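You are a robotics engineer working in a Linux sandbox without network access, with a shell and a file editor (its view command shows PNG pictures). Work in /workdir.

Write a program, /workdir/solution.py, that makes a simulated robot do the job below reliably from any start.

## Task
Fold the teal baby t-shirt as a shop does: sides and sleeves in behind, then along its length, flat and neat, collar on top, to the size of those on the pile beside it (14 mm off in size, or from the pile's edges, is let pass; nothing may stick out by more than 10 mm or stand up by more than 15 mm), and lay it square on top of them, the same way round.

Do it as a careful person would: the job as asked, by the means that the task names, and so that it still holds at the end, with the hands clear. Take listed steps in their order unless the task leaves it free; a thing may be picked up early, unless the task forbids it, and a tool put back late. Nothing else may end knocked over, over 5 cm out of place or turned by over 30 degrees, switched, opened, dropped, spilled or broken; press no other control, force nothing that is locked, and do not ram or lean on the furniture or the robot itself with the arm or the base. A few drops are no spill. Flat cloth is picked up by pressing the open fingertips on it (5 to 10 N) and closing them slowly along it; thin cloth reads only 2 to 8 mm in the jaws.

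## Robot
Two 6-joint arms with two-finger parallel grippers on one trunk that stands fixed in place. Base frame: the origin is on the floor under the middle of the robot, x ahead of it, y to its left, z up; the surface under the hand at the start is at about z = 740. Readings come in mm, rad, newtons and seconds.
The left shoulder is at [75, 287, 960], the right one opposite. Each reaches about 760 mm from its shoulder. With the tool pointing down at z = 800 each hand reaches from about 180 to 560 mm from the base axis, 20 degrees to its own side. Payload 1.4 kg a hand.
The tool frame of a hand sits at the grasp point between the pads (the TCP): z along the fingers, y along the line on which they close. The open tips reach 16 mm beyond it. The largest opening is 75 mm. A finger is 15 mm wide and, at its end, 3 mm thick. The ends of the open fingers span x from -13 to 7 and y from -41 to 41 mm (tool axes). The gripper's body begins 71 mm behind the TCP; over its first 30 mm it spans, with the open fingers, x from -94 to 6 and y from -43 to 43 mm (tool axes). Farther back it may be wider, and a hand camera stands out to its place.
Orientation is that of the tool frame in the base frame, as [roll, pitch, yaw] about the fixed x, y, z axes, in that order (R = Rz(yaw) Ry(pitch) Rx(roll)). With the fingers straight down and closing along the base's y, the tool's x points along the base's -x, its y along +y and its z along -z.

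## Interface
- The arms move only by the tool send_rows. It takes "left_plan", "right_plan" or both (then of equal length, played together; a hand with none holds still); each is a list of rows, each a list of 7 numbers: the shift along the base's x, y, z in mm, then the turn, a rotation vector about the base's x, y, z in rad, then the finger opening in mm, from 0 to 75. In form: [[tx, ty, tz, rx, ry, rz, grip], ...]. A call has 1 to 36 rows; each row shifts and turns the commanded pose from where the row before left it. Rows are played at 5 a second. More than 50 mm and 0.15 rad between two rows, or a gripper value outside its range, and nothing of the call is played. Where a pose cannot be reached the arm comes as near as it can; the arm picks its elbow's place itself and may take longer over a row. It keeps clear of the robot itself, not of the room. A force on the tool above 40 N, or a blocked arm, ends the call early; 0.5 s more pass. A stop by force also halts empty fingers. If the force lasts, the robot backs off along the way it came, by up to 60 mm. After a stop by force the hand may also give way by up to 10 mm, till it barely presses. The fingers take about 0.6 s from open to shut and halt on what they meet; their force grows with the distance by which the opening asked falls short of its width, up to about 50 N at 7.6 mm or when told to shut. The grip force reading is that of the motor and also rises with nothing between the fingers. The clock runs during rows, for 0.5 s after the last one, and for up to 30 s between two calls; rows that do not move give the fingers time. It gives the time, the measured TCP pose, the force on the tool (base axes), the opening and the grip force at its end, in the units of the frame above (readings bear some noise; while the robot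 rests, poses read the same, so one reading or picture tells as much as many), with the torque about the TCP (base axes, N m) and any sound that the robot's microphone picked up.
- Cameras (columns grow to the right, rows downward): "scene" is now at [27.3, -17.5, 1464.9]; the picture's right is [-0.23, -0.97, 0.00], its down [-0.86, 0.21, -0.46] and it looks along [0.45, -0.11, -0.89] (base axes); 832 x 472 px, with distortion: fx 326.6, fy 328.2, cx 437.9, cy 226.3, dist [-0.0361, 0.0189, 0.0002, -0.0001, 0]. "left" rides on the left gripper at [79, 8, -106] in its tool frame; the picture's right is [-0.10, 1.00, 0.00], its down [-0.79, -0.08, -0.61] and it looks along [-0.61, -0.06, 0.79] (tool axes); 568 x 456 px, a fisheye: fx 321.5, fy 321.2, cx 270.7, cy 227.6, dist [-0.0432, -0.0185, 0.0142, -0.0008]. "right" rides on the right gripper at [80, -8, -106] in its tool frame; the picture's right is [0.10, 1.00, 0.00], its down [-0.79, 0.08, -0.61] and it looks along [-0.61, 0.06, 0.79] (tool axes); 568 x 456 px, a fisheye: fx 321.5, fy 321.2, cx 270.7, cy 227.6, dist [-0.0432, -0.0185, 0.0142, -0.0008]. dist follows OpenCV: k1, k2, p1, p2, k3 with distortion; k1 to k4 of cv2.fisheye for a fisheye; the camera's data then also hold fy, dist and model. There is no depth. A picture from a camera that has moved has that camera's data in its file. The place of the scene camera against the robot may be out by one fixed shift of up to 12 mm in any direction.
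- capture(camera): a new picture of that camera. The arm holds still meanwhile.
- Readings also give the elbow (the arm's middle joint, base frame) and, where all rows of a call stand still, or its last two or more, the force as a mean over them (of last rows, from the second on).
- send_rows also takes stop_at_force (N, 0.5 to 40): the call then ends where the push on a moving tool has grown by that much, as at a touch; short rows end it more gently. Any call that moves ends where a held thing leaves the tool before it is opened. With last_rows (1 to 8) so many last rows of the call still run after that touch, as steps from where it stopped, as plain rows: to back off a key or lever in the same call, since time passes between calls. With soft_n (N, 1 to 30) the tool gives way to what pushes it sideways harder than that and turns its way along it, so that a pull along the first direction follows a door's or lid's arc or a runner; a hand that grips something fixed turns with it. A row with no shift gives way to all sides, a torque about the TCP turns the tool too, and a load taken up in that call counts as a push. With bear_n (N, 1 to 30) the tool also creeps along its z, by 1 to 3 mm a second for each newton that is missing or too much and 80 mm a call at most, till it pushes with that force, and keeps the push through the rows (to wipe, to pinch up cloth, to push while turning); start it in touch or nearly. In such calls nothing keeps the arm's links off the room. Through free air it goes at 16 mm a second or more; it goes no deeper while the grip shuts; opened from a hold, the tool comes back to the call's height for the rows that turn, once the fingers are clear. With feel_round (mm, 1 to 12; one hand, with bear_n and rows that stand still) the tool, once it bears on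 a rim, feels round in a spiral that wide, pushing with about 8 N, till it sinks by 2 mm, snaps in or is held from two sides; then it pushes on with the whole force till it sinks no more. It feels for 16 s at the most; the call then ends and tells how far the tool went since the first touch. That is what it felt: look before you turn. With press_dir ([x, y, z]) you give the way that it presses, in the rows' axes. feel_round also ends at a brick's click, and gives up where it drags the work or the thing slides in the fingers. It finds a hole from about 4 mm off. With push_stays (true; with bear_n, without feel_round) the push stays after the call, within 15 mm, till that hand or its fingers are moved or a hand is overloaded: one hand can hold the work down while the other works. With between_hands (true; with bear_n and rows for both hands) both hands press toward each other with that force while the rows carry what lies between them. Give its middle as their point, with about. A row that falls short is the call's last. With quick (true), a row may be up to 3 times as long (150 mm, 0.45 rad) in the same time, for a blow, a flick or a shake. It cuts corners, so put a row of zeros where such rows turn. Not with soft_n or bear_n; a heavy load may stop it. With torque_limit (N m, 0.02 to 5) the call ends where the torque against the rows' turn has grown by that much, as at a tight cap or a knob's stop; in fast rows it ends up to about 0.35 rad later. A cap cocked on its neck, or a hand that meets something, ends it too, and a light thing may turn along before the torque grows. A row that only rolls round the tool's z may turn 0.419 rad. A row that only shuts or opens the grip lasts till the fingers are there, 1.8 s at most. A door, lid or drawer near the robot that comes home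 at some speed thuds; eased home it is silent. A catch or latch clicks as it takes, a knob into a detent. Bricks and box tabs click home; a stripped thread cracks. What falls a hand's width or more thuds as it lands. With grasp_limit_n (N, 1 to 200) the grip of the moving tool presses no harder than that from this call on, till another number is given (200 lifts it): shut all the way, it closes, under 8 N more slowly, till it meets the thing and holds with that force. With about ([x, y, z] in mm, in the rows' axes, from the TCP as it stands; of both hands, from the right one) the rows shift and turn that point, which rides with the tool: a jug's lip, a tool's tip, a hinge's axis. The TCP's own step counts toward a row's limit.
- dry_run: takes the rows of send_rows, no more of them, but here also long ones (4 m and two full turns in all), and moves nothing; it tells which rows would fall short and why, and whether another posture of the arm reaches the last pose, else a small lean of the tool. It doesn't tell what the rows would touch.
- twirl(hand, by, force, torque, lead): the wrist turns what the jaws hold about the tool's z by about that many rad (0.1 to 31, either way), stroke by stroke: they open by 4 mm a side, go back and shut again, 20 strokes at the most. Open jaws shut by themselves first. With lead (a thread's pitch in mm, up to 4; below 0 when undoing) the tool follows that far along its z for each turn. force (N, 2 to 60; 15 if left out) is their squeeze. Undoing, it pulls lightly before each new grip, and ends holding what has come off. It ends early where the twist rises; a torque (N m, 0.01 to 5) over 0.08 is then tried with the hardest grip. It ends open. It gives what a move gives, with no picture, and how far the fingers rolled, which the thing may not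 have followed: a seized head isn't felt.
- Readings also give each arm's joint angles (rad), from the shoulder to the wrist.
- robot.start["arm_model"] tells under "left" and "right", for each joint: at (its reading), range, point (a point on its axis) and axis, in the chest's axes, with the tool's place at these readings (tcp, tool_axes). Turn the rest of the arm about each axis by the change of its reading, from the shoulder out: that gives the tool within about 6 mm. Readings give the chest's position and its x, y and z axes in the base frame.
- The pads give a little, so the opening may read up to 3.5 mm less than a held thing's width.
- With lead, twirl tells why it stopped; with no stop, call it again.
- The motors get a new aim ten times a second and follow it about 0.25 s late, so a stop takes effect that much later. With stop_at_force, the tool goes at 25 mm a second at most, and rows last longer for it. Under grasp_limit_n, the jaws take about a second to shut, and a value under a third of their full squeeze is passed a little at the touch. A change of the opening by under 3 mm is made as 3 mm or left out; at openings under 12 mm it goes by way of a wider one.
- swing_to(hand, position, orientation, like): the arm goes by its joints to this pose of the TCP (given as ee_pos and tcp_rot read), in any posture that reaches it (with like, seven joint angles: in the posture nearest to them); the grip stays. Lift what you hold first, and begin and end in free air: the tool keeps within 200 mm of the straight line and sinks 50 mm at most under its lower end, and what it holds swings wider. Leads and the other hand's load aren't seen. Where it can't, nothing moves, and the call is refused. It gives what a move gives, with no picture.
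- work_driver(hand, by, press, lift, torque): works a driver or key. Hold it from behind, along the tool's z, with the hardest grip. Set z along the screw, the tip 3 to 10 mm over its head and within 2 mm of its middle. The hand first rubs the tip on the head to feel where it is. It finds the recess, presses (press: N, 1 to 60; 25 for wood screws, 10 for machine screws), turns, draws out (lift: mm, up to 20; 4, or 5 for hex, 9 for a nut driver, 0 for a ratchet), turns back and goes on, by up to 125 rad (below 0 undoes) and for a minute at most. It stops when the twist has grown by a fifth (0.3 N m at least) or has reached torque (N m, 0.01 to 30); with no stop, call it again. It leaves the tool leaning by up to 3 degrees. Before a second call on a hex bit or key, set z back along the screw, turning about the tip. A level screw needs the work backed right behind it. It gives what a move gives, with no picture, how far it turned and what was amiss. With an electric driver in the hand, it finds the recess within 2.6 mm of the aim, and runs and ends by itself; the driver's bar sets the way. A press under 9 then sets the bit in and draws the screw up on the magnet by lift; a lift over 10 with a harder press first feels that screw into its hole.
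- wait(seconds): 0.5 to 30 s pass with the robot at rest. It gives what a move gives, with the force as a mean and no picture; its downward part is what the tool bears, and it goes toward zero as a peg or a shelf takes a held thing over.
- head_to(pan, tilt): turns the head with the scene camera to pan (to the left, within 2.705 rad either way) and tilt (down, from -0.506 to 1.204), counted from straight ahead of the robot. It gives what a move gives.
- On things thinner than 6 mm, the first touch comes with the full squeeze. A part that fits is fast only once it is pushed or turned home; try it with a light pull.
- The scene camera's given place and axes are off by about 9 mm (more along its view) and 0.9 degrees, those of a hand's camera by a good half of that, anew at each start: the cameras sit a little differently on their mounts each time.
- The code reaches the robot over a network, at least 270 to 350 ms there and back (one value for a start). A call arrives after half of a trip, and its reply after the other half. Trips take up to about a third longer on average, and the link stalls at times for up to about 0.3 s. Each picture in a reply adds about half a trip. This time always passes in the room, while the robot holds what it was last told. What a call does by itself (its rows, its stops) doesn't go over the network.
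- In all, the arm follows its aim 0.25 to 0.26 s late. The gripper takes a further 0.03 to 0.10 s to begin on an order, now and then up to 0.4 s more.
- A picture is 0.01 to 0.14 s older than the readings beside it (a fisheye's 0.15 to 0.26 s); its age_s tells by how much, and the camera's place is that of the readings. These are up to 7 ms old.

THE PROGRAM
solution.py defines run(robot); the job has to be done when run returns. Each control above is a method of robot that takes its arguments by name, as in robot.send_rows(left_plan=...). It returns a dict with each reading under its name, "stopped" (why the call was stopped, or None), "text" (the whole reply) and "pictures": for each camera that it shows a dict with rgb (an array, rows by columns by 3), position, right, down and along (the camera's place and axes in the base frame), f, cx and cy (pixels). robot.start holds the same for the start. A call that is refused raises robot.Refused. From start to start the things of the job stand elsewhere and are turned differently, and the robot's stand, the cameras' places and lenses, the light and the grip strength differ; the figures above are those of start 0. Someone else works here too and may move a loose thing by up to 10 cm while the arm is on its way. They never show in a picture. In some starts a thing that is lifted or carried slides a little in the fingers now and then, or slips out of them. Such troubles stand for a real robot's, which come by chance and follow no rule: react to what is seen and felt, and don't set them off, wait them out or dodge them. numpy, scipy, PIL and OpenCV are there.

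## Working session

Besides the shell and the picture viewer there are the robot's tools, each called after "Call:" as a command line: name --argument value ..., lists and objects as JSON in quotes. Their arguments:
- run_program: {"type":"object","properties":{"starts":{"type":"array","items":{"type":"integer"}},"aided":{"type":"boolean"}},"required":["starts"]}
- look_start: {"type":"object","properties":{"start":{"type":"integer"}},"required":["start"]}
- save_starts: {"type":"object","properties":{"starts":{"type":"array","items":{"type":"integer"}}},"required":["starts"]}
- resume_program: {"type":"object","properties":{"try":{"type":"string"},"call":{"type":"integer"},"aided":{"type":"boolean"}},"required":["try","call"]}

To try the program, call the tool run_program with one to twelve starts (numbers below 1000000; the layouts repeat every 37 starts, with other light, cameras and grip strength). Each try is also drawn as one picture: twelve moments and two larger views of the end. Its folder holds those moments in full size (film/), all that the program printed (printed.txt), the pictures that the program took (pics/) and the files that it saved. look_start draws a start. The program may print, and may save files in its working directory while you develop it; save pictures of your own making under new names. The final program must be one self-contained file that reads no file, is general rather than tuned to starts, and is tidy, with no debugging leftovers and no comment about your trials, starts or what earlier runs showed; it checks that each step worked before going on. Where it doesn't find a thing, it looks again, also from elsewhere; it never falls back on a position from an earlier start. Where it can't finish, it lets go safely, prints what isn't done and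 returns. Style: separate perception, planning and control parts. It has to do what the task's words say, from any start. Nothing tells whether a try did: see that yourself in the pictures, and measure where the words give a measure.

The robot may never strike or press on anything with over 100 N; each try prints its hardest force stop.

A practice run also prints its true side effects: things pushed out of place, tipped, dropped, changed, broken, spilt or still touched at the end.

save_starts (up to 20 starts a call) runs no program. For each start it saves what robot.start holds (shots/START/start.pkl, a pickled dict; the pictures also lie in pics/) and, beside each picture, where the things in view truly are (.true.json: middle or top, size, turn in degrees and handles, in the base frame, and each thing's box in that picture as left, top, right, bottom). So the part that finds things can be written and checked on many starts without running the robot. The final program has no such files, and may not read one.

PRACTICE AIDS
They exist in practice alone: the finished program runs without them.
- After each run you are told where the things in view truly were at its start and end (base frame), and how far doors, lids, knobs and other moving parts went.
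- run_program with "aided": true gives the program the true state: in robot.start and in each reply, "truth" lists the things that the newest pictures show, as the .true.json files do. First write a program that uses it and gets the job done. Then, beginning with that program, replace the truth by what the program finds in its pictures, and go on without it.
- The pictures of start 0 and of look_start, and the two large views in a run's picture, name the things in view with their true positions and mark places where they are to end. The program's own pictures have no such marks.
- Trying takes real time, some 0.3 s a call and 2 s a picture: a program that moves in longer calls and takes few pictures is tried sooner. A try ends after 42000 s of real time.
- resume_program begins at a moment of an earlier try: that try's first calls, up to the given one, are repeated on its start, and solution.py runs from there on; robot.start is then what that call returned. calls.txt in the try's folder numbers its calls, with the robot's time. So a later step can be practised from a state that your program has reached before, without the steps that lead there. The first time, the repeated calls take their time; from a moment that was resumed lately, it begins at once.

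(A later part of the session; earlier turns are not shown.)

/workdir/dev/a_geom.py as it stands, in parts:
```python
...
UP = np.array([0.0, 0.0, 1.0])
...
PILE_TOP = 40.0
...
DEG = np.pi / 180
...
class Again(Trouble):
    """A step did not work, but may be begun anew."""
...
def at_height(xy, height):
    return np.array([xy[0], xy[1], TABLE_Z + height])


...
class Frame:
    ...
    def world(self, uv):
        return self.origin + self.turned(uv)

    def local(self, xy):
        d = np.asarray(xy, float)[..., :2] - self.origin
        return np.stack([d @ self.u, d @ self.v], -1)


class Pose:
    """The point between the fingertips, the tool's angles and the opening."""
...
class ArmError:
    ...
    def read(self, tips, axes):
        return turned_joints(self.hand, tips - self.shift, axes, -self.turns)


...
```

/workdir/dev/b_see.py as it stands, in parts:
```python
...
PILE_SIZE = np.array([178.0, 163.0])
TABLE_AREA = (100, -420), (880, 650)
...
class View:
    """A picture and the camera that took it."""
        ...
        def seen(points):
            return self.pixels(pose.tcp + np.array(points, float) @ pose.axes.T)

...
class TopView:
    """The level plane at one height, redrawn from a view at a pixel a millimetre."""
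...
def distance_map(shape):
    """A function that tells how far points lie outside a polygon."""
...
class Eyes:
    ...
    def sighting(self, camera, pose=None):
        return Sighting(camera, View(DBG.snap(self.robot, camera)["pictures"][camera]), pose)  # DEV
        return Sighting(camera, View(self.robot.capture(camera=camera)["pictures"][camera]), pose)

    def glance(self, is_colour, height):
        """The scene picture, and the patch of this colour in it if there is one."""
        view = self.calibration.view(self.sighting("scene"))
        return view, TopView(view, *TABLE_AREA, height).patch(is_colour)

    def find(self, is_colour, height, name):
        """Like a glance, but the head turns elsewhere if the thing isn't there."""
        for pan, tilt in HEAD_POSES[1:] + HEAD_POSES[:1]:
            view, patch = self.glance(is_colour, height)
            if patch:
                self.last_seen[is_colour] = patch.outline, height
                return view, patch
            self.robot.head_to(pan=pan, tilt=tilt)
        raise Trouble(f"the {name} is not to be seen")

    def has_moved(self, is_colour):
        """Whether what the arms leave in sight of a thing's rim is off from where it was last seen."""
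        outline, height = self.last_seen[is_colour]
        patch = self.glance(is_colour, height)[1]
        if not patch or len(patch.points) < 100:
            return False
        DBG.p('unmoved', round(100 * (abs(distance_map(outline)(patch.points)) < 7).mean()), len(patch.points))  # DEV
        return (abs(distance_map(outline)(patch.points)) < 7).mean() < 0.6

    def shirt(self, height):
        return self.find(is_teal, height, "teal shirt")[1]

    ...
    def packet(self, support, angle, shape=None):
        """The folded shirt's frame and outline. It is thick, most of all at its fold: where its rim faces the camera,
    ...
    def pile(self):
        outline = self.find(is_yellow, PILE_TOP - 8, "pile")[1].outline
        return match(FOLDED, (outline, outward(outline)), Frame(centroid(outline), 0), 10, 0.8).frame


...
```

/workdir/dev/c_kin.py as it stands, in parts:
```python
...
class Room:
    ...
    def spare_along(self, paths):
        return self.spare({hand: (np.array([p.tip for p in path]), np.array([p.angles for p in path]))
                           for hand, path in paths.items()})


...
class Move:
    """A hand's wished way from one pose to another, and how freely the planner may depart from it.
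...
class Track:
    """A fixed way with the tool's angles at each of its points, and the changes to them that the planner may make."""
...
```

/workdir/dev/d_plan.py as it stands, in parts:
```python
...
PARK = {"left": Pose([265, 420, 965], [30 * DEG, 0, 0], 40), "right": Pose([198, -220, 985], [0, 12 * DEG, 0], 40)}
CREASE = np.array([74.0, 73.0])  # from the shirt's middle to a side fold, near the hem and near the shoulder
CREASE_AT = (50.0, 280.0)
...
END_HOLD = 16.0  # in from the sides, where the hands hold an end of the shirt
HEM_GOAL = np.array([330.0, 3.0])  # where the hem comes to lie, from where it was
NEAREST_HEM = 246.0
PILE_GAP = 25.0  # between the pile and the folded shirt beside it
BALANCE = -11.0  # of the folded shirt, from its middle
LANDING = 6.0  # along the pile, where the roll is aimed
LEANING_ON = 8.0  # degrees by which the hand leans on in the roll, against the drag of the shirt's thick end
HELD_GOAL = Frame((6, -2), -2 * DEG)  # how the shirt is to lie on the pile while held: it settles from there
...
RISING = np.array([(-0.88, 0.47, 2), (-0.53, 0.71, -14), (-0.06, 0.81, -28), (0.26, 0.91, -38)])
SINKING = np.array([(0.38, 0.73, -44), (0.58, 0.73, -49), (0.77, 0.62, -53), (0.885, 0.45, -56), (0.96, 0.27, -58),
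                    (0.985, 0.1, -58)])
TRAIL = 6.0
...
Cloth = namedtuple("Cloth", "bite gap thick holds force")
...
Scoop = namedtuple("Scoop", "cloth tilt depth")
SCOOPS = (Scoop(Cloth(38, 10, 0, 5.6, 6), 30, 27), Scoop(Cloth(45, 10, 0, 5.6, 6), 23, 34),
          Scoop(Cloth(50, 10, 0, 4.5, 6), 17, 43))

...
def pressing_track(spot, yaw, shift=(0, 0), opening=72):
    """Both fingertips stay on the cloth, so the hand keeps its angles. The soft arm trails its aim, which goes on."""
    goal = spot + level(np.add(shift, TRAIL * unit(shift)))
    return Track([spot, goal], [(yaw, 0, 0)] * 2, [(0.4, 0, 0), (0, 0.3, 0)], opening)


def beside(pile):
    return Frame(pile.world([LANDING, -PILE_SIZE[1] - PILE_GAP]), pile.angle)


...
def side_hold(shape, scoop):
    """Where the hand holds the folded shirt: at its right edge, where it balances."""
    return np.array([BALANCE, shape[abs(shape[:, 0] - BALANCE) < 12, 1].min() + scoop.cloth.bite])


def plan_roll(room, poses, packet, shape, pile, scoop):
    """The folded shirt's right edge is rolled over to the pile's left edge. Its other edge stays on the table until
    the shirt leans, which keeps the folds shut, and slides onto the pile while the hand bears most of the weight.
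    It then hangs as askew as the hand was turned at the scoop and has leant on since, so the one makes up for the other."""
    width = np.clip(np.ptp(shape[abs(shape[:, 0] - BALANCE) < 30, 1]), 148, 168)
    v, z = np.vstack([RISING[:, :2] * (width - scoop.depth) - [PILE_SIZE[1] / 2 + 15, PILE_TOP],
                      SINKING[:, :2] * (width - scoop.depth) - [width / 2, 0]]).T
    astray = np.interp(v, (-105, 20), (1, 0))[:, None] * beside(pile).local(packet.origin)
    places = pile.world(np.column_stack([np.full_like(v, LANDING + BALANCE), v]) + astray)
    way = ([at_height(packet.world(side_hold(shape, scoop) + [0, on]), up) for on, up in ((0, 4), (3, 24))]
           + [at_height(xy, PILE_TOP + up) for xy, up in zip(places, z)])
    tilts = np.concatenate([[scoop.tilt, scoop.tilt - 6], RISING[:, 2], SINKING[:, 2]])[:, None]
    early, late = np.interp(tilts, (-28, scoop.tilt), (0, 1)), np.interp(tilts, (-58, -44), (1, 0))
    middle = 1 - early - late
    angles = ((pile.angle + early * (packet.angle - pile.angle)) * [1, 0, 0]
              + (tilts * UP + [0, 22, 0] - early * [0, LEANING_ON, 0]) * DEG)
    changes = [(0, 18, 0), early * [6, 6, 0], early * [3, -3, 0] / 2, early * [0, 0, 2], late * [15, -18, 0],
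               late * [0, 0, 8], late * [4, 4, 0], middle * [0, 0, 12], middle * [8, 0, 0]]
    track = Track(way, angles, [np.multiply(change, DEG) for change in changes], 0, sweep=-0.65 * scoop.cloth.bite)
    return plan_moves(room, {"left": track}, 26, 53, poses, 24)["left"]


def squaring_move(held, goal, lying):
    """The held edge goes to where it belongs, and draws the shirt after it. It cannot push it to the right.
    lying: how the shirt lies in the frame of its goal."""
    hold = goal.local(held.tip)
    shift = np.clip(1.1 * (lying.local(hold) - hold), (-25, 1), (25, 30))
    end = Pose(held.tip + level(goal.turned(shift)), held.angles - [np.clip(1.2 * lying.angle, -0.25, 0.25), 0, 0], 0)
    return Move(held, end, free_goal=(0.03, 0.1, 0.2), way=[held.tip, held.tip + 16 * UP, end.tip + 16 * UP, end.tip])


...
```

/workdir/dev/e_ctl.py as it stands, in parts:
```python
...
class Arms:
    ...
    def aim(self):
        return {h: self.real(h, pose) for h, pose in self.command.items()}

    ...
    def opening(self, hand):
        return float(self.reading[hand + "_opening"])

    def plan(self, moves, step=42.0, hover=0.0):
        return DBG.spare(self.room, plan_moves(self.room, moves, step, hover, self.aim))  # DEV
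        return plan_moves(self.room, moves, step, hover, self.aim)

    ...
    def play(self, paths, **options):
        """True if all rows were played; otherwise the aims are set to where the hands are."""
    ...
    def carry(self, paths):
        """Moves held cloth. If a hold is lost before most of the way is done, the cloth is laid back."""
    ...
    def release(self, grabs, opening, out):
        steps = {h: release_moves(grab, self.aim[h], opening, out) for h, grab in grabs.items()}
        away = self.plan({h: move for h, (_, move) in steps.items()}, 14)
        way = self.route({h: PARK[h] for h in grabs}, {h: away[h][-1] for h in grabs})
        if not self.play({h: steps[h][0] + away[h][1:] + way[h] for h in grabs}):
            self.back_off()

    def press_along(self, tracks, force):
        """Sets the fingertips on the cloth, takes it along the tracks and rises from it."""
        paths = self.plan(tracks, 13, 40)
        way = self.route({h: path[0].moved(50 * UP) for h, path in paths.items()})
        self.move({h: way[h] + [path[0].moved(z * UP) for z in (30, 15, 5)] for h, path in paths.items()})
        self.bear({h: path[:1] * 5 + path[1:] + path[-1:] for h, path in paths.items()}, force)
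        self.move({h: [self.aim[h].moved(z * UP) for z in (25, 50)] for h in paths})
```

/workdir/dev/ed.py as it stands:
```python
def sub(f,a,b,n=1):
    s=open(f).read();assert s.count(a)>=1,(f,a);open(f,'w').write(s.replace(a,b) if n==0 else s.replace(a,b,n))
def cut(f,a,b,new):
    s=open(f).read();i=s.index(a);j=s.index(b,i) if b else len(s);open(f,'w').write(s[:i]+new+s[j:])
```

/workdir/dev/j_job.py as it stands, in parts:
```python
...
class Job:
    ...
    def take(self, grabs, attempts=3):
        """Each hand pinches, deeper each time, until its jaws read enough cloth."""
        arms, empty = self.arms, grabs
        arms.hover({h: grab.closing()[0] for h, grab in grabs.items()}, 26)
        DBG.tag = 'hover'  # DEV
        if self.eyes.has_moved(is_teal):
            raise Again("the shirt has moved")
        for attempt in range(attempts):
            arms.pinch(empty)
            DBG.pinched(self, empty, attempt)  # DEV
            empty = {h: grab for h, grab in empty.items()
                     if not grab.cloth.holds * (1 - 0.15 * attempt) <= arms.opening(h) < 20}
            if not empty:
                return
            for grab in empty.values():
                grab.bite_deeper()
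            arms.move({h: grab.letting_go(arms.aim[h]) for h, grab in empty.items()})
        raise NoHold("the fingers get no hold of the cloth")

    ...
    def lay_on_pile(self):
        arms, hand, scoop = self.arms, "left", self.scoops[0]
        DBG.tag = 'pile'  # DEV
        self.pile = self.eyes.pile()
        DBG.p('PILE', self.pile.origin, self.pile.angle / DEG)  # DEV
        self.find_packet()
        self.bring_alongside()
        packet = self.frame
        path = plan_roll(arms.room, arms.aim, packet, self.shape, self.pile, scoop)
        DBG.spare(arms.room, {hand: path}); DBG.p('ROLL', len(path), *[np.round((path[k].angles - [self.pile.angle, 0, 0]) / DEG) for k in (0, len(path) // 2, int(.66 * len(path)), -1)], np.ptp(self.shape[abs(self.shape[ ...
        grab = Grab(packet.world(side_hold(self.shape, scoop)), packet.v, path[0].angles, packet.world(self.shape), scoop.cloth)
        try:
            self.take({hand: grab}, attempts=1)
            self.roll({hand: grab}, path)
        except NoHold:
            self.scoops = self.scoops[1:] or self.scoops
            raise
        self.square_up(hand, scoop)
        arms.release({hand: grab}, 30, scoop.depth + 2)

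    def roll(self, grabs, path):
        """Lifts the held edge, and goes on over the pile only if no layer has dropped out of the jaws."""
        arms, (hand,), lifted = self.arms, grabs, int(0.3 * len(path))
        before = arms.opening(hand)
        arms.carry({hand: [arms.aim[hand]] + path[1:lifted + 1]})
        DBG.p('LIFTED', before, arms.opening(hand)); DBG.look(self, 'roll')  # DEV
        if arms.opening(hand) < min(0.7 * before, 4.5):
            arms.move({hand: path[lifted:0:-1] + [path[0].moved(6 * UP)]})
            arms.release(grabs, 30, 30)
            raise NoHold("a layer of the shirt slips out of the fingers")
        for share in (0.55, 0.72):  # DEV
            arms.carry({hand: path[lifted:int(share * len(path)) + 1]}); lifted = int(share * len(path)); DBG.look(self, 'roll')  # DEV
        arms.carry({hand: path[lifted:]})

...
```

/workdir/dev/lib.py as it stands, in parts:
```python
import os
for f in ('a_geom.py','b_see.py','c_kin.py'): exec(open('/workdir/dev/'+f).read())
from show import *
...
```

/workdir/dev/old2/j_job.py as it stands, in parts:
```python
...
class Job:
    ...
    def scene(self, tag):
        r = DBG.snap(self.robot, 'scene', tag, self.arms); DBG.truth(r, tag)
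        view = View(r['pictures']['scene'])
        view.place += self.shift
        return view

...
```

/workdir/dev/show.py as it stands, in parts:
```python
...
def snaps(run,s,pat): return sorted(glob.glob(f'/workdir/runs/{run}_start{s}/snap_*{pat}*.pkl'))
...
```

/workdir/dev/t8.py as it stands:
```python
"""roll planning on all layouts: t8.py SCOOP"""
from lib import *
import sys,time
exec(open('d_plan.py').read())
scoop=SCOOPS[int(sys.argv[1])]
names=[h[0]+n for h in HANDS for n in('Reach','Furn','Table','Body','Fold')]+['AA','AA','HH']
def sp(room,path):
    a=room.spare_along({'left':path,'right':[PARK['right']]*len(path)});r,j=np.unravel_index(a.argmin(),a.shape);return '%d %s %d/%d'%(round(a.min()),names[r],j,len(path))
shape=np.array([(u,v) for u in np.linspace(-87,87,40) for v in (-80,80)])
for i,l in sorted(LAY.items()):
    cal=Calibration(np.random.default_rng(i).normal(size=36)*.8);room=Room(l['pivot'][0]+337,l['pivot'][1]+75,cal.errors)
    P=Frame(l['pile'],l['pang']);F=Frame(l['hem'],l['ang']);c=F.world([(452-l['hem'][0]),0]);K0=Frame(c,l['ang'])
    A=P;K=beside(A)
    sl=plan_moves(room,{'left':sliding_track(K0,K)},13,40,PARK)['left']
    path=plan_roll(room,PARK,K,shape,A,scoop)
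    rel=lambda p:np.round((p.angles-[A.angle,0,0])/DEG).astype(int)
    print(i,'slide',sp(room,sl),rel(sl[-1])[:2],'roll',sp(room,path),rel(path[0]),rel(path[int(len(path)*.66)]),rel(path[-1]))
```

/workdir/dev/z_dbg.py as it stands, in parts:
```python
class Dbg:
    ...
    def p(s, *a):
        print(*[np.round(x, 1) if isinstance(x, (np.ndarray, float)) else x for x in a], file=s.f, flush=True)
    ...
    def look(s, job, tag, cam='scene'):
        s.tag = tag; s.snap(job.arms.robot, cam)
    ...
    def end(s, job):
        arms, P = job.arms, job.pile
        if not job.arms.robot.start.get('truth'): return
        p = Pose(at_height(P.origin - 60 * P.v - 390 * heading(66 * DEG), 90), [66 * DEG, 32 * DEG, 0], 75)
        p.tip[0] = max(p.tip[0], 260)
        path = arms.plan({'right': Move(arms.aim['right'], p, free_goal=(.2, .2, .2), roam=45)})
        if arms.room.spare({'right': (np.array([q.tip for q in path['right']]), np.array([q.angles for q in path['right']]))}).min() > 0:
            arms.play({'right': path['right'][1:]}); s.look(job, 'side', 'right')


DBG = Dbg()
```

```bash
cd /workdir/dev; export OMP_NUM_THREADS=1; mkdir -p old10; cp a_geom.py b_see.py c_kin.py d_plan.py e_ctl.py j_job.py z_var.py z_dbg.py old10/; cat > e1.py <<'E'
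from ed import *
f='d_plan.py'
sub(f,'CREASE = np.array([74.0, 73.0])','CREASE = np.array([74.0, 77.0])')
sub(f,'HEM_GOAL = np.array([330.0, 3.0])','HEM_GOAL = np.array([323.0, 0.0])')
sub(f,'PILE_GAP = 25.0','PILE_GAP = 27.0')
sub(f,'BALANCE = -11.0','BALANCE = -12.0')
sub(f,'LANDING = 6.0','LANDING = 5.0')
sub(f,'LEANING_ON = 8.0','LEANING_ON = 7.0')
sub(f,'(0.96, 0.27, -58),\n                    (0.985, 0.1, -58)])','(0.96, 0.28, -58),\n                    (0.985, 0.125, -58)])')
sub(f,'''SCOOPS = (Scoop(Cloth(38, 10, 0, 5.6, 6), 30, 27), Scoop(Cloth(45, 10, 0, 5.6, 6), 23, 34),
          Scoop(Cloth(50, 10, 0, 4.5, 6), 17, 43))''','''SCOOPS = (Scoop(Cloth(42, 10, 0, 5.6, 6), 25, 27), Scoop(Cloth(47, 10, 0, 5.6, 6), 20, 31),
          Scoop(Cloth(50, 10, 0, 4.5, 6), 17, 35))''')
cut(f,'    It then hangs as askew','    track = Track(way','''    The shirt turns with the hand's lean, so an arm that is short of room rather tilts the hand less."""
    half, hanging = PILE_SIZE[1] / 2, PILE_SIZE[1] - scoop.depth
    v, z = np.vstack([RISING[:, :2] * hanging - [half + 15, PILE_TOP], SINKING[:, :2] * hanging - [half, 0]]).T
    astray = np.interp(v, (-105, 20), (1, 0))[:, None] * beside(pile).local(packet.origin)
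    places = pile.world(np.column_stack([np.full_like(v, LANDING + BALANCE), v]) + astray)
    way = ([at_height(packet.world(side_hold(shape, scoop) + [0, on]), up) for on, up in ((0, 4), (3, 24))]
           + [at_height(xy, PILE_TOP + up) for xy, up in zip(places, z)])
    tilts = np.concatenate([[scoop.tilt, scoop.tilt - 6], RISING[:, 2], SINKING[:, 2]])[:, None]
    early, late = np.interp(tilts, (-28, scoop.tilt), (0, 1)), np.interp(tilts, (-58, -44), (1, 0))
    middle, tilted = 1 - early - late, np.interp(tilts, (-49, 0), (1, 0))
    angles = ((pile.angle + early * (packet.angle - pile.angle)) * [1, 0, 0]
              + (tilts * UP + [0, 21, 0] - early * [0, LEANING_ON, 0]) * DEG)
    changes = [[0, 18, 0] - early * [0, 3, 0], early * [7, 2, 0], early * [0, 1.5, 0], early * [0, 0, 2],
               tilted * [0, 0, 18], middle * [6, 0, 0], late * [12, -9, 0], late * [0, 0, 10], late * [2, 2, 0]]
''')
sub(f,'np.clip(1.2 * lying.angle, -0.25, 0.25)','np.clip(1.2 * lying.angle, -0.25, 0.06)')
f='j_job.py'
sub(f,"arms.release({hand: grab}, 30, scoop.depth + 2)","arms.release({hand: grab}, 30, scoop.depth + 8)")
sub(f,"DBG.p('LIFTED', before, arms.opening(hand)); DBG.look(self, 'roll')  # DEV","DBG.p('LIFTED', before, arms.opening(hand))  # DEV")
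cut(f,"        for share in (0.55, 0.72):  # DEV","        arms.carry({hand: path[lifted:]})","")
sub(f,"if self.eyes.has_moved(is_teal):\n            raise Again(\"the shirt has moved\")","if self.eyes.sees_change():\n            raise Again(\"the shirt or the pile has been moved\")")
f='b_see.py'
cut(f,'    def has_moved','    def shirt(self','''    def sees_change(self):
        """Whether what the arms leave in sight of a thing's rim is off from where it was last seen."""
        view = self.scene()
        for is_colour, (outline, height) in self.last_seen.items():
            patch = TopView(view, *TABLE_AREA, height).patch(is_colour)
            if patch and len(patch.points) >= 100:
                DBG.p('unmoved', is_colour.__name__, round(100 * (abs(distance_map(outline)(patch.points)) < 7).mean()), len(patch.points))  # DEV
                if (abs(distance_map(outline)(patch.points)) < 7).mean() < 0.6:
                    return True
        return False

''')
cut(f,'    def glance','    def find(self','''    def scene(self):
        return self.calibration.view(self.sighting("scene"))

''')
sub(f,'''"""Like a glance, but the head turns elsewhere if the thing isn't there."""''','''"""The scene picture and the patch of this colour in it. The head turns elsewhere if the thing isn't there."""''')
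sub(f,'''            view, patch = self.glance(is_colour, height)
''','''            view = self.scene()
            patch = TopView(view, *TABLE_AREA, height).patch(is_colour)
''')
E
cat ed.py; python3 e1.py; grep -n "glance\|has_moved" *.py | grep -v "^old\|e1.py"; python3 t8.py 0 | cut -c1-120 | sed -E 's/slide.*roll//; s/ +/ /g' | paste - - 
```

```text
def sub(f,a,b,n=1):
    s=open(f).read();assert s.count(a)>=1,(f,a);open(f,'w').write(s.replace(a,b) if n==0 else s.replace(a,b,n))
def cut(f,a,b,new):
    s=open(f).read();i=s.index(a);j=s.index(b,i) if b else len(s);open(f,'w').write(s[:i]+new+s[j:])
0 27 lReach 19/20 [ 0 14 25] [ 0 21 -46] [ 0 21 -58]	1 16 lBody 0/20 [ 0 -10 25] [ -1 -7 -17] [ -6 -2 -19]
2 8 lReach 16/20 [-1 34 25] [ 0 46 -45] [ 0 46 -58]	3 27 lTable 0/20 [ 0 14 25] [ 0 21 -46] [ 0 21 -58]
4 7 lBody 19/20 [-2 12 24] [ 0 19 -38] [ 3 17 -48]	5 12 lReach 19/20 [ 0 19 25] [ 0 28 -46] [ 0 28 -58]
6 19 lTable 0/20 [-3 35 25] [ 0 47 -46] [ 0 47 -58]	7 25 rFurn 0/20 [ 0 18 25] [ 0 26 -41] [ 1 25 -52]
8 27 lTable 0/20 [ 0 15 25] [ 0 22 -45] [ 0 22 -57]	9 20 lFurn 0/20 [-3 34 25] [ 0 46 -46] [ 0 46 -58]
10 27 lTable 0/20 [ 0 14 25] [ 0 21 -46] [ 0 21 -58]	11 9 lBody 0/20 [ -1 -14 24] [ 0 -12 -22] [ -4 -9 -26]
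12 8 lBody 18/20 [ 0 9 25] [ 0 16 -46] [ 0 16 -58]	13 27 lTable 0/20 [ 0 14 25] [ 0 21 -46] [ 0 21 -58]
14 23 lTable 0/20 [-2 28 25] [ 0 39 -46] [ 0 39 -58]	15 18 lTable 0/20 [-2 35 25] [ 0 47 -46] [ 0 47 -58]
16 17 lReach 19/20 [ 0 26 25] [ 0 36 -23] [ -2 38 -28]	17 7 lBody 19/20 [-3 11 24] [ -1 19 -48] [ -8 21 -60]
18 9 lBody 0/20 [ 3 7 25] [ 0 12 -32] [ 1 12 -40]	19 12 lBody 1/20 [ 0 16 25] [ 0 23 -43] [ 0 23 -55]
20 26 lTable 0/20 [ 0 18 25] [ 0 26 -46] [ 0 26 -58]	21 21 lBody 18/20 [ 0 14 25] [ 0 21 -46] [ 0 21 -58]
22 16 lBody 0/20 [ 2 0 25] [ 0 4 -29] [ 0 4 -36]	23 26 lTable 0/20 [ 0 20 25] [ 0 28 -39] [ 0 28 -49]
24 17 lReach 19/20 [ 0 18 25] [ 0 26 -42] [ 0 27 -53]	25 24 lTable 0/20 [-1 24 25] [ 0 33 -46] [ 0 33 -58]
26 27 lTable 0/20 [ 0 14 25] [ 0 21 -46] [ 0 21 -58]	27 8 lBody 19/20 [ 0 4 25] [ 0 9 -35] [ 4 6 -44]
28 23 rFurn 0/20 [ 0 14 25] [ 0 21 -46] [ 0 21 -58]	29 27 lTable 0/20 [ 0 15 25] [ 0 22 -45] [ 0 22 -57]
30 12 lReach 19/20 [ 0 28 25] [ 0 38 -41] [ 3 37 -51]	31 27 lTable 0/20 [ 0 14 25] [ 0 21 -46] [ 0 21 -58]
32 13 lBody 19/20 [-1 21 25] [ 0 29 -46] [ 0 29 -58]	33 26 lTable 0/20 [-1 20 25] [ 0 29 -46] [ 0 29 -58]
34 24 lTable 0/20 [-1 26 25] [ 0 36 -46] [ 0 36 -58]	35 6 lBody 0/20 [ -1 -15 24] [ 0 -13 -25] [ -2 -11 -29]
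36 27 lTable 0/20 [ 0 14 25] [ 0 21 -46] [ 0 21 -58]	
```

```bash
cd /workdir/dev; export OMP_NUM_THREADS=1; cat > e2.py <<'E'
from ed import *
cut('z_dbg.py',"        p = Pose(at_height(P.origin - 60","\n\nDBG = Dbg()","""        tops = [s.last['top_z']]
        for uv, force in (((-68, 50), 6), ((48, 50), 6), ((-66, 0), 6), ((-68, 50), 14), ((-66, -48), 14), ((48, 50), 14)):
            spot = at_height(job.frame.world(uv), PILE_TOP + 11)
            arms.press_along({'left': pressing_track(spot, job.frame.angle, opening=30)}, force)
            s.look(job, 'pat'); tops.append(s.last and s.last['top_z'])
        s.p('TOPS', tops)
        p = Pose(at_height(P.world([-16, 0]), 235), [P.angle, 0, 0], 0)
        path = arms.plan({'left': Move(arms.aim['left'], p, free_goal=(.1, .2, .03), roam=45)})
        if arms.room.spare_along(path).min() > -2:
            arms.play({'left': path['left'][1:] + path['left'][-1:] * 2}); s.look(job, 'top', 'left')
            import pickle
            v = job.eyes.calibration.view(job.eyes.sighting('left', arms.read('left')))
            pickle.dump((v.place, v.axes, P.origin, P.angle), open('topview.pkl', 'wb'))
""")
E
python3 e2.py; ./mk.sh a_geom.py b_see.py c_kin.py d_plan.py e_ctl.py z_dbg.py j_job.py; cat all.sh; timeout 500 python3 fake.py 1 11 30 16 2>&1 | tail -8; grep -h "SPARE\|unmoved is_y\|GIVE\|Trace" /tmp/fk/{1,11,30,16}/log.txt | head -20
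```

```text
built
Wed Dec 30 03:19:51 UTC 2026
#!/bin/bash
cd /workdir/dev
(python3 fake.py $(seq 0 2 36) > /tmp/fa.txt 2>&1 &  python3 fake.py $(seq 1 2 35) > /tmp/fb.txt 2>&1; wait)
cat /tmp/fa.txt /tmp/fb.txt | grep -v "^The shirt is" | awk '/worst/{ if (substr($7,2)+0<1) printf "%s %s%s%s; ",$1,$7,$8,$9; next} {print}'; echo
for i in $(seq 0 36); do grep -h SPARE /tmp/fk/$i/log.txt | awk -v i=$i '$2<-1{printf "%s:%s %s %s %s; ",i,$2,$3,$4,$5}'; done; echo
for i in $(seq 0 36); do echo -n "$i:"; grep -hE "SLID|SHORT [1-9]|Error" /tmp/fk/$i/log.txt | tr -d '\n' | sed -E 's/SLID//g; s/\.[0-9 ]//g; s/  */ /g'; echo -n " "; done
The shirt is folded and lies on the pile.
1 t 272 cpu 29 worst (-35, 'rReach', 36, 8) box [-79. -82.] [95. 80.]
The shirt is folded and lies on the pile.
11 t 273 cpu 30 worst (-3, 'rReach', 36, 8) box [-79. -81.] [95. 81.]
The shirt is folded and lies on the pile.
30 t 259 cpu 28 worst (3, 'lReach', 190, 6) box [-82. -81.] [92. 81.]
The shirt is folded and lies on the pile.
16 t 257 cpu 22 worst (-8, 'rReach', 36, 8) box [-84. -83.] [90. 79.]
unmoved is_yellow 100 552
unmoved is_yellow 100 574
unmoved is_yellow 100 581
unmoved is_yellow 100 570
```

```bash
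cd /workdir/dev; export OMP_NUM_THREADS=1; grep -n "worst\|spare\|limits" fake.py | head; grep -n "^  t" /tmp/fk/1/log.txt | sed -n 34,38p | cut -c1-200; cat > t18.py <<'E'
from s4 import *
for d in sorted(glob.glob(f'/workdir/runs/034_start*')):
    if not os.path.isdir(d): continue
    s=int(d.split('start')[1]);o=TopView(View(L(snaps('034',s,'pile')[0])['pic']),*TABLE_AREA,32).patch(is_yellow).outline
    p=TopView(View(L(snaps('034',s,'hover')[-1])['pic']),*TABLE_AREA,32).patch(is_yellow)
    print(s,p and (len(p.points),round(100*(abs(distance_map(o)(p.points))<7).mean())),end='; ')
E
python3 t18.py
```

```text
1:"""Kinematic stand-in with crude cloth and pictures: checks row limits, reach, and that the program runs through."""
16:        s.c=Frame(l['hem'],l['ang']).world(cloud(SHIRT));s.y=Frame(l['pile'],l['pang']).world(cloud(FOLDED));s.hold={};s.let=[];s.z=3;s.folds=0;s.worst=(99,)
67:            a=s.room.spare({h:(s.tip(h)[None],s.tp(h).angles[None]) for h in HANDS})[:,0]
69:            a[[2,7]]=99 if k else a[[2,7]]+14;s.worst=min(s.worst,(round(a.min()),names[a.argmin()],round(s.t),j))
102:        print(i,'t %.0f cpu %.0f'%(f.t,time.process_time()-t0),'worst',f.worst,'box',q.min(0).round(),q.max(0).round(),flush=True)
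2 (171, 100); 27 (86, 100); 30 None; 38 None; 41 (224, 100); 42 (204, 100); 46 (205, 100); 47 (181, 100); 48 (148, 100); 53 (161, 100); 63 (122, 100); 72 (170, 100); 
```

Call:
run_program --starts '[75,85,109,59,55,90,83,43,52,54,60,49]' --aided true

```text
start 75: the program ran to its end; ended at 321 s after 149 calls; force stops 0; side effects: none; picture: runs/035_start75/film.png
truly, at the start (base frame, mm): teal baby t-shirt middle [377.0, 37.0, 742.0], its own corners (two of the hem, then the upper outer ends) [[196.0, -100.0, 742.0], [193.0, 169.0, 745.0], [462.0, 247.0, 743.0], [467.0, -171.0, 743.0]], the middle of its top edge [537.0, 39.0, 742.0], 100% lying open; folded yellow baby t-shirt middle [379.0, 389.0, 770.0], turned -116.0 degrees; folded white baby t-shirt middle [377.0, 391.0, 750.0], turned -118.0 degrees; larder left door middle [348.0, -425.0, 998.0], turned to 0.0 degrees (shut 0.0, open 98.0)
truly, at the end (base frame, mm): teal baby t-shirt middle [375.0, 403.0, 790.0], its own corners (two of the hem, then the upper outer ends) [[460.0, 403.0, 789.0], [426.0, 336.0, 790.0], [414.0, 417.0, 792.0], [366.0, 353.0, 791.0]], the middle of its top edge [455.0, 354.0, 782.0], 31% lying open; folded yellow baby t-shirt middle [379.0, 389.0, 770.0], turned -116.0 degrees; folded white baby t-shirt middle [377.0, 391.0, 750.0], turned -118.0 degrees; larder left door middle [348.0, -425.0, 998.0], turned to 0.0 degrees (shut 0.0, open 98.0); food can middle [421.0, -530.0, 1115.0], turned -88.0 degrees
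truly, parts that move: larder left door turns from 0 (shut) to 98 (open) degrees: 0 at the start, 0 to 0 on the way, 0 at the end
The shirt is folded and lies on the pile.

start 85: the program ran to its end; ended at 332 s after 149 calls; force stops 0; side effects: none; picture: runs/035_start85/film.png
truly, at the start (base frame, mm): teal baby t-shirt middle [364.0, -22.0, 742.0], its own corners (two of the hem, then the upper outer ends) [[175.0, -148.0, 742.0], [188.0, 121.0, 745.0], [461.0, 183.0, 743.0], [441.0, -235.0, 743.0]], the middle of its top edge [524.0, -30.0, 742.0], 100% lying open; folded yellow baby t-shirt middle [304.0, 364.0, 770.0], turned -104.0 degrees; folded white baby t-shirt middle [301.0, 360.0, 750.0], turned -106.0 degrees; larder left door middle [298.0, -475.0, 998.0], turned to 0.0 degrees (shut 0.0, open 98.0)
truly, at the end (base frame, mm): teal baby t-shirt middle [299.0, 385.0, 791.0], its own corners (two of the hem, then the upper outer ends) [[379.0, 423.0, 790.0], [372.0, 322.0, 790.0], [330.0, 410.0, 799.0], [319.0, 390.0, 784.0]], the middle of its top edge [386.0, 356.0, 784.0], 30% lying open; folded yellow baby t-shirt middle [304.0, 364.0, 770.0], turned -104.0 degrees; folded white baby t-shirt middle [301.0, 360.0, 750.0], turned -106.0 degrees; larder left door middle [298.0, -475.0, 998.0], turned to 0.0 degrees (shut 0.0, open 98.0)
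truly, parts that move: larder left door turns from 0 (shut) to 98 (open) degrees: 0 at the start, 0 to 0 on the way, 0 at the end
The shirt is folded and lies on the pile.

start 109: the program ran to its end; ended at 314 s after 146 calls; force stops 0; side effects: none; picture: runs/035_start109/film.png
truly, at the start (base frame, mm): teal baby t-shirt middle [361.0, -45.0, 742.0], its own corners (two of the hem, then the upper outer ends) [[175.0, -175.0, 742.0], [182.0, 94.0, 745.0], [454.0, 161.0, 743.0], [442.0, -257.0, 743.0]], the middle of its top edge [521.0, -50.0, 742.0], 100% lying open; folded yellow baby t-shirt middle [311.0, 286.0, 770.0], turned -114.0 degrees; folded white baby t-shirt middle [308.0, 286.0, 750.0], turned -116.0 degrees; larder left door middle [298.0, -525.0, 998.0], turned to 0.0 degrees (shut 0.0, open 98.0)
truly, at the end (base frame, mm): teal baby t-shirt middle [308.0, 289.0, 790.0], its own corners (two of the hem, then the upper outer ends) [[398.0, 313.0, 790.0], [370.0, 227.0, 790.0], [332.0, 297.0, 790.0], [323.0, 244.0, 791.0]], the middle of its top edge [391.0, 256.0, 787.0], 30% lying open; folded yellow baby t-shirt middle [311.0, 286.0, 770.0], turned -113.0 degrees; folded white baby t-shirt middle [308.0, 286.0, 750.0], turned -116.0 degrees; larder left door middle [298.0, -525.0, 998.0], turned to 0.0 degrees (shut 0.0, open 98.0)
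truly, parts that move: larder left door turns from 0 (shut) to 98 (open) degrees: 0 at the start, 0 to 0 on the way, 0 at the end
The shirt is folded and lies on the pile.

start 59: the program ran to its end; ended at 328 s after 151 calls; force stops 0; side effects: none; picture: runs/035_start59/film.png
truly, at the start (base frame, mm): teal baby t-shirt middle [381.0, -70.0, 742.0], its own corners (two of the hem, then the upper outer ends) [[207.0, -216.0, 742.0], [190.0, 53.0, 745.0], [455.0, 144.0, 743.0], [482.0, -273.0, 743.0]], the middle of its top edge [541.0, -60.0, 742.0], 100% lying open; folded yellow baby t-shirt middle [381.0, 300.0, 770.0], turned -110.0 degrees; folded white baby t-shirt middle [378.0, 298.0, 750.0], turned -113.0 degrees; larder left door middle [298.0, -525.0, 998.0], turned to 0.0 degrees (shut 0.0, open 98.0)
truly, at the end (base frame, mm): teal baby t-shirt middle [376.0, 301.0, 791.0], its own corners (two of the hem, then the upper outer ends) [[466.0, 337.0, 789.0], [441.0, 233.0, 792.0], [403.0, 322.0, 793.0], [402.0, 274.0, 785.0]], the middle of its top edge [457.0, 261.0, 788.0], 31% lying open; folded yellow baby t-shirt middle [385.0, 307.0, 770.0], turned -109.0 degrees; folded white baby t-shirt middle [378.0, 299.0, 750.0], turned -113.0 degrees; larder left door middle [298.0, -525.0, 998.0], turned to 0.0 degrees (shut 0.0, open 98.0)
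truly, parts that move: larder left door turns from 0 (shut) to 98 (open) degrees: 0 at the start, 0 to 0 on the way, 0 at the end
Not done: patting the shirt flat and square (it lies on the pile, but is 17 mm off the pile's size or edges).

start 55: the program ran to its end; ended at 322 s after 149 calls; force stops 0; side effects: none; picture: runs/035_start55/film.png
truly, at the start (base frame, mm): teal baby t-shirt middle [423.0, 45.0, 742.0], its own corners (two of the hem, then the upper outer ends) [[258.0, -110.0, 742.0], [226.0, 157.0, 745.0], [485.0, 263.0, 743.0], [535.0, -152.0, 743.0]], the middle of its top edge [582.0, 65.0, 742.0], 100% lying open; folded yellow baby t-shirt middle [336.0, 426.0, 770.0], turned -97.0 degrees; folded white baby t-shirt middle [333.0, 424.0, 750.0], turned -99.0 degrees; larder left door middle [348.0, -425.0, 998.0], turned to 0.0 degrees (shut 0.0, open 98.0)
truly, at the end (base frame, mm): teal baby t-shirt middle [331.0, 433.0, 791.0], its own corners (two of the hem, then the upper outer ends) [[410.0, 471.0, 788.0], [397.0, 372.0, 792.0], [362.0, 446.0, 790.0], [351.0, 408.0, 785.0]], the middle of its top edge [419.0, 412.0, 782.0], 31% lying open; folded yellow baby t-shirt middle [336.0, 427.0, 770.0], turned -97.0 degrees; folded white baby t-shirt middle [333.0, 424.0, 750.0], turned -99.0 degrees; larder left door middle [348.0, -425.0, 998.0], turned to 0.0 degrees (shut 0.0, open 98.0)
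truly, parts that move: larder left door turns from 0 (shut) to 98 (open) degrees: 0 at the start, 0 to 0 on the way, 0 at the end
Not done: patting the shirt flat and square (it lies on the pile, but is 18 mm off the pile's size or edges).

start 90: the program ran to its end; ended at 323 s after 155 calls; force stops 0; side effects: none; picture: runs/035_start90/film.png
truly, at the start (base frame, mm): teal baby t-shirt middle [465.0, 84.0, 742.0], its own corners (two of the hem, then the upper outer ends) [[291.0, -61.0, 742.0], [275.0, 208.0, 745.0], [540.0, 298.0, 743.0], [565.0, -120.0, 743.0]], the middle of its top edge [625.0, 94.0, 742.0], 100% lying open; larder left door middle [398.0, -375.0, 998.0], turned to 0.0 degrees (shut 0.0, open 98.0); folded yellow baby t-shirt middle [492.0, 455.0, 770.0], turned -109.0 degrees; folded white baby t-shirt middle [489.0, 453.0, 750.0], turned -112.0 degrees
truly, at the end (base frame, mm): teal baby t-shirt middle [463.0, 463.0, 790.0], its own corners (two of the hem, then the upper outer ends) [[544.0, 464.0, 788.0], [502.0, 378.0, 786.0], [489.0, 473.0, 791.0], [484.0, 425.0, 786.0]], the middle of its top edge [544.0, 424.0, 782.0], 30% lying open; larder left door middle [398.0, -375.0, 998.0], turned to 0.0 degrees (shut 0.0, open 98.0); folded yellow baby t-shirt middle [497.0, 466.0, 770.0], turned -113.0 degrees; folded white baby t-shirt middle [490.0, 454.0, 750.0], turned -112.0 degrees
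truly, parts that move: larder left door turns from 0 (shut) to 98 (open) degrees: 0 at the start, 0 to 0 on the way, 0 at the end
Not done: patting the shirt flat and square (it lies on the pile, but is 24 mm off the pile's size or edges).

start 83: the program ran to its end; ended at 326 s after 149 calls; force stops 0; side effects: none; picture: runs/035_start83/film.png
truly, at the start (base frame, mm): teal baby t-shirt middle [362.0, 3.0, 742.0], its own corners (two of the hem, then the upper outer ends) [[191.0, -146.0, 742.0], [169.0, 122.0, 745.0], [432.0, 219.0, 743.0], [466.0, -198.0, 743.0]], the middle of its top edge [522.0, 17.0, 742.0], 100% lying open; folded yellow baby t-shirt middle [413.0, 351.0, 770.0], turned -62.0 degrees; folded white baby t-shirt middle [408.0, 356.0, 750.0], turned -64.0 degrees; larder left door middle [298.0, -475.0, 998.0], turned to 0.0 degrees (shut 0.0, open 98.0)
truly, at the end (base frame, mm): teal baby t-shirt middle [393.0, 338.0, 791.0], its own corners (two of the hem, then the upper outer ends) [[451.0, 395.0, 790.0], [477.0, 333.0, 789.0], [405.0, 351.0, 789.0], [426.0, 316.0, 789.0]], the middle of its top edge [474.0, 372.0, 782.0], 29% lying open; folded yellow baby t-shirt middle [414.0, 356.0, 770.0], turned -62.0 degrees; folded white baby t-shirt middle [408.0, 359.0, 750.0], turned -65.0 degrees; larder left door middle [298.0, -475.0, 998.0], turned to 0.0 degrees (shut 0.0, open 98.0)
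truly, parts that move: larder left door turns from 0 (shut) to 98 (open) degrees: 0 at the start, 0 to 0 on the way, 0 at the end
The shirt is folded and lies on the pile.

start 43: the program ran to its end; ended at 374 s after 169 calls; force stops 0; side effects: none; picture: runs/035_start43/film.png
truly, at the start (base frame, mm): teal baby t-shirt middle [424.0, 41.0, 742.0], its own corners (two of the hem, then the upper outer ends) [[240.0, -92.0, 742.0], [243.0, 178.0, 745.0], [514.0, 249.0, 743.0], [509.0, -169.0, 743.0]], the middle of its top edge [584.0, 39.0, 742.0], 100% lying open; folded yellow baby t-shirt middle [418.0, 396.0, 770.0], turned -58.0 degrees; folded white baby t-shirt middle [412.0, 398.0, 750.0], turned -60.0 degrees; larder left door middle [348.0, -425.0, 998.0], turned to 0.0 degrees (shut 0.0, open 98.0)
truly, at the end (base frame, mm): teal baby t-shirt middle [384.0, 387.0, 787.0], its own corners (two of the hem, then the upper outer ends) [[395.0, 509.0, 759.0], [456.0, 378.0, 792.0], [408.0, 431.0, 792.0], [418.0, 365.0, 785.0]], the middle of its top edge [473.0, 425.0, 782.0], 33% lying open; larder left door middle [348.0, -425.0, 998.0], turned to 0.0 degrees (shut 0.0, open 98.0); folded yellow baby t-shirt middle [420.0, 396.0, 770.0], turned -57.0 degrees; folded white baby t-shirt middle [413.0, 398.0, 750.0], turned -60.0 degrees
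truly, parts that move: larder left door turns from 0 (shut) to 98 (open) degrees: 0 at the start, 0 to 0 on the way, 0 at the end
Not done: patting the shirt flat and square (it lies on the pile, but is 29 mm off the pile's size or edges).

start 52: the program ran to its end; ended at 291 s after 139 calls; force stops 0; side effects: none; picture: runs/035_start52/film.png
truly, at the start (base frame, mm): teal baby t-shirt middle [456.0, -61.0, 742.0], its own corners (two of the hem, then the upper outer ends) [[265.0, -184.0, 742.0], [283.0, 85.0, 745.0], [557.0, 141.0, 743.0], [529.0, -276.0, 743.0]], the middle of its top edge [616.0, -72.0, 742.0], 100% lying open; folded yellow baby t-shirt middle [485.0, 287.0, 770.0], turned -83.0 degrees; folded white baby t-shirt middle [483.0, 293.0, 750.0], turned -86.0 degrees; larder left door middle [398.0, -525.0, 998.0], turned to 0.0 degrees (shut 0.0, open 98.0)
truly, at the end (base frame, mm): teal baby t-shirt middle [471.0, 281.0, 791.0], its own corners (two of the hem, then the upper outer ends) [[537.0, 326.0, 785.0], [545.0, 260.0, 789.0], [503.0, 307.0, 794.0], [506.0, 245.0, 790.0]], the middle of its top edge [562.0, 293.0, 782.0], 30% lying open; folded yellow baby t-shirt middle [485.0, 287.0, 770.0], turned -83.0 degrees; folded white baby t-shirt middle [483.0, 293.0, 750.0], turned -86.0 degrees; larder left door middle [398.0, -525.0, 998.0], turned to 0.0 degrees (shut 0.0, open 98.0)
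truly, parts that move: larder left door turns from 0 (shut) to 98 (open) degrees: 0 at the start, 0 to 0 on the way, 0 at the end
The shirt is folded and lies on the pile.

start 54: the program ran to its end; ended at 298 s after 145 calls; force stops 0; side effects: none; picture: runs/035_start54/film.png
truly, at the start (base frame, mm): teal baby t-shirt middle [420.0, -4.0, 742.0], its own corners (two of the hem, then the upper outer ends) [[224.0, -119.0, 742.0], [253.0, 149.0, 745.0], [529.0, 194.0, 743.0], [484.0, -222.0, 743.0]], the middle of its top edge [579.0, -22.0, 742.0], 100% lying open; folded yellow baby t-shirt middle [361.0, 353.0, 770.0], turned -66.0 degrees; folded white baby t-shirt middle [357.0, 360.0, 750.0], turned -68.0 degrees; larder left door middle [348.0, -475.0, 998.0], turned to 0.0 degrees (shut 0.0, open 98.0)
truly, at the end (base frame, mm): teal baby t-shirt middle [323.0, 380.0, 782.0], its own corners (two of the hem, then the upper outer ends) [[382.0, 442.0, 774.0], [411.0, 366.0, 788.0], [326.0, 416.0, 785.0], [364.0, 363.0, 787.0]], the middle of its top edge [408.0, 411.0, 782.0], 27% lying open; folded yellow baby t-shirt middle [358.0, 339.0, 770.0], turned -69.0 degrees; folded white baby t-shirt middle [355.0, 351.0, 750.0], turned -71.0 degrees; larder left door middle [348.0, -475.0, 998.0], turned to 0.0 degrees (shut 0.0, open 98.0)
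truly, parts that move: larder left door turns from 0 (shut) to 98 (open) degrees: 0 at the start, 0 to 0 on the way, 0 at the end
Not done: patting the shirt flat and square (it lies on the pile, but is 16 mm off the pile's size or edges).

start 60: the program ran to its end; ended at 307 s after 143 calls; force stops 0; side effects: none; picture: runs/035_start60/film.png
truly, at the start (base frame, mm): teal baby t-shirt middle [533.0, 47.0, 742.0], its own corners (two of the hem, then the upper outer ends) [[340.0, -72.0, 742.0], [362.0, 196.0, 745.0], [637.0, 249.0, 743.0], [603.0, -168.0, 743.0]], the middle of its top edge [693.0, 34.0, 742.0], 100% lying open; folded yellow baby t-shirt middle [440.0, 403.0, 770.0], turned -100.0 degrees; folded white baby t-shirt middle [436.0, 399.0, 750.0], turned -102.0 degrees; larder left door middle [448.0, -425.0, 998.0], turned to 0.0 degrees (shut 0.0, open 98.0)
truly, at the end (base frame, mm): teal baby t-shirt middle [405.0, 408.0, 787.0], its own corners (two of the hem, then the upper outer ends) [[482.0, 439.0, 784.0], [469.0, 337.0, 786.0], [433.0, 417.0, 793.0], [432.0, 383.0, 785.0]], the middle of its top edge [488.0, 382.0, 782.0], 30% lying open; folded yellow baby t-shirt middle [451.0, 425.0, 770.0], turned -98.0 degrees; folded white baby t-shirt middle [440.0, 402.0, 750.0], turned -102.0 degrees; larder left door middle [448.0, -425.0, 998.0], turned to 0.0 degrees (shut 0.0, open 98.0)
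truly, parts that move: larder left door turns from 0 (shut) to 98 (open) degrees: 0 at the start, 0 to 0 on the way, 0 at the end
Not done: patting the shirt flat and square (it lies on the pile, but is 24 mm off the pile's size or edges).

start 49: the program ran to its end; ended at 300 s after 142 calls; force stops 0; side effects: none; picture: runs/035_start49/film.png
truly, at the start (base frame, mm): teal baby t-shirt middle [466.0, 46.0, 742.0], its own corners (two of the hem, then the upper outer ends) [[294.0, -102.0, 742.0], [274.0, 167.0, 745.0], [537.0, 261.0, 743.0], [569.0, -156.0, 743.0]], the middle of its top edge [626.0, 58.0, 742.0], 100% lying open; folded yellow baby t-shirt middle [349.0, 367.0, 770.0], turned -68.0 degrees; folded white baby t-shirt middle [345.0, 374.0, 750.0], turned -70.0 degrees; larder left door middle [348.0, -425.0, 998.0], turned to 0.0 degrees (shut 0.0, open 98.0)
truly, at the end (base frame, mm): teal baby t-shirt middle [332.0, 371.0, 791.0], its own corners (two of the hem, then the upper outer ends) [[388.0, 439.0, 788.0], [423.0, 359.0, 788.0], [346.0, 403.0, 791.0], [353.0, 362.0, 788.0]], the middle of its top edge [416.0, 400.0, 783.0], 30% lying open; folded yellow baby t-shirt middle [349.0, 366.0, 770.0], turned -68.0 degrees; folded white baby t-shirt middle [345.0, 374.0, 750.0], turned -70.0 degrees; larder left door middle [348.0, -425.0, 998.0], turned to 0.0 degrees (shut 0.0, open 98.0)
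truly, parts that move: larder left door turns from 0 (shut) to 98 (open) degrees: 0 at the start, 0 to 0 on the way, 0 at the end
The shirt is folded and lies on the pile.
```

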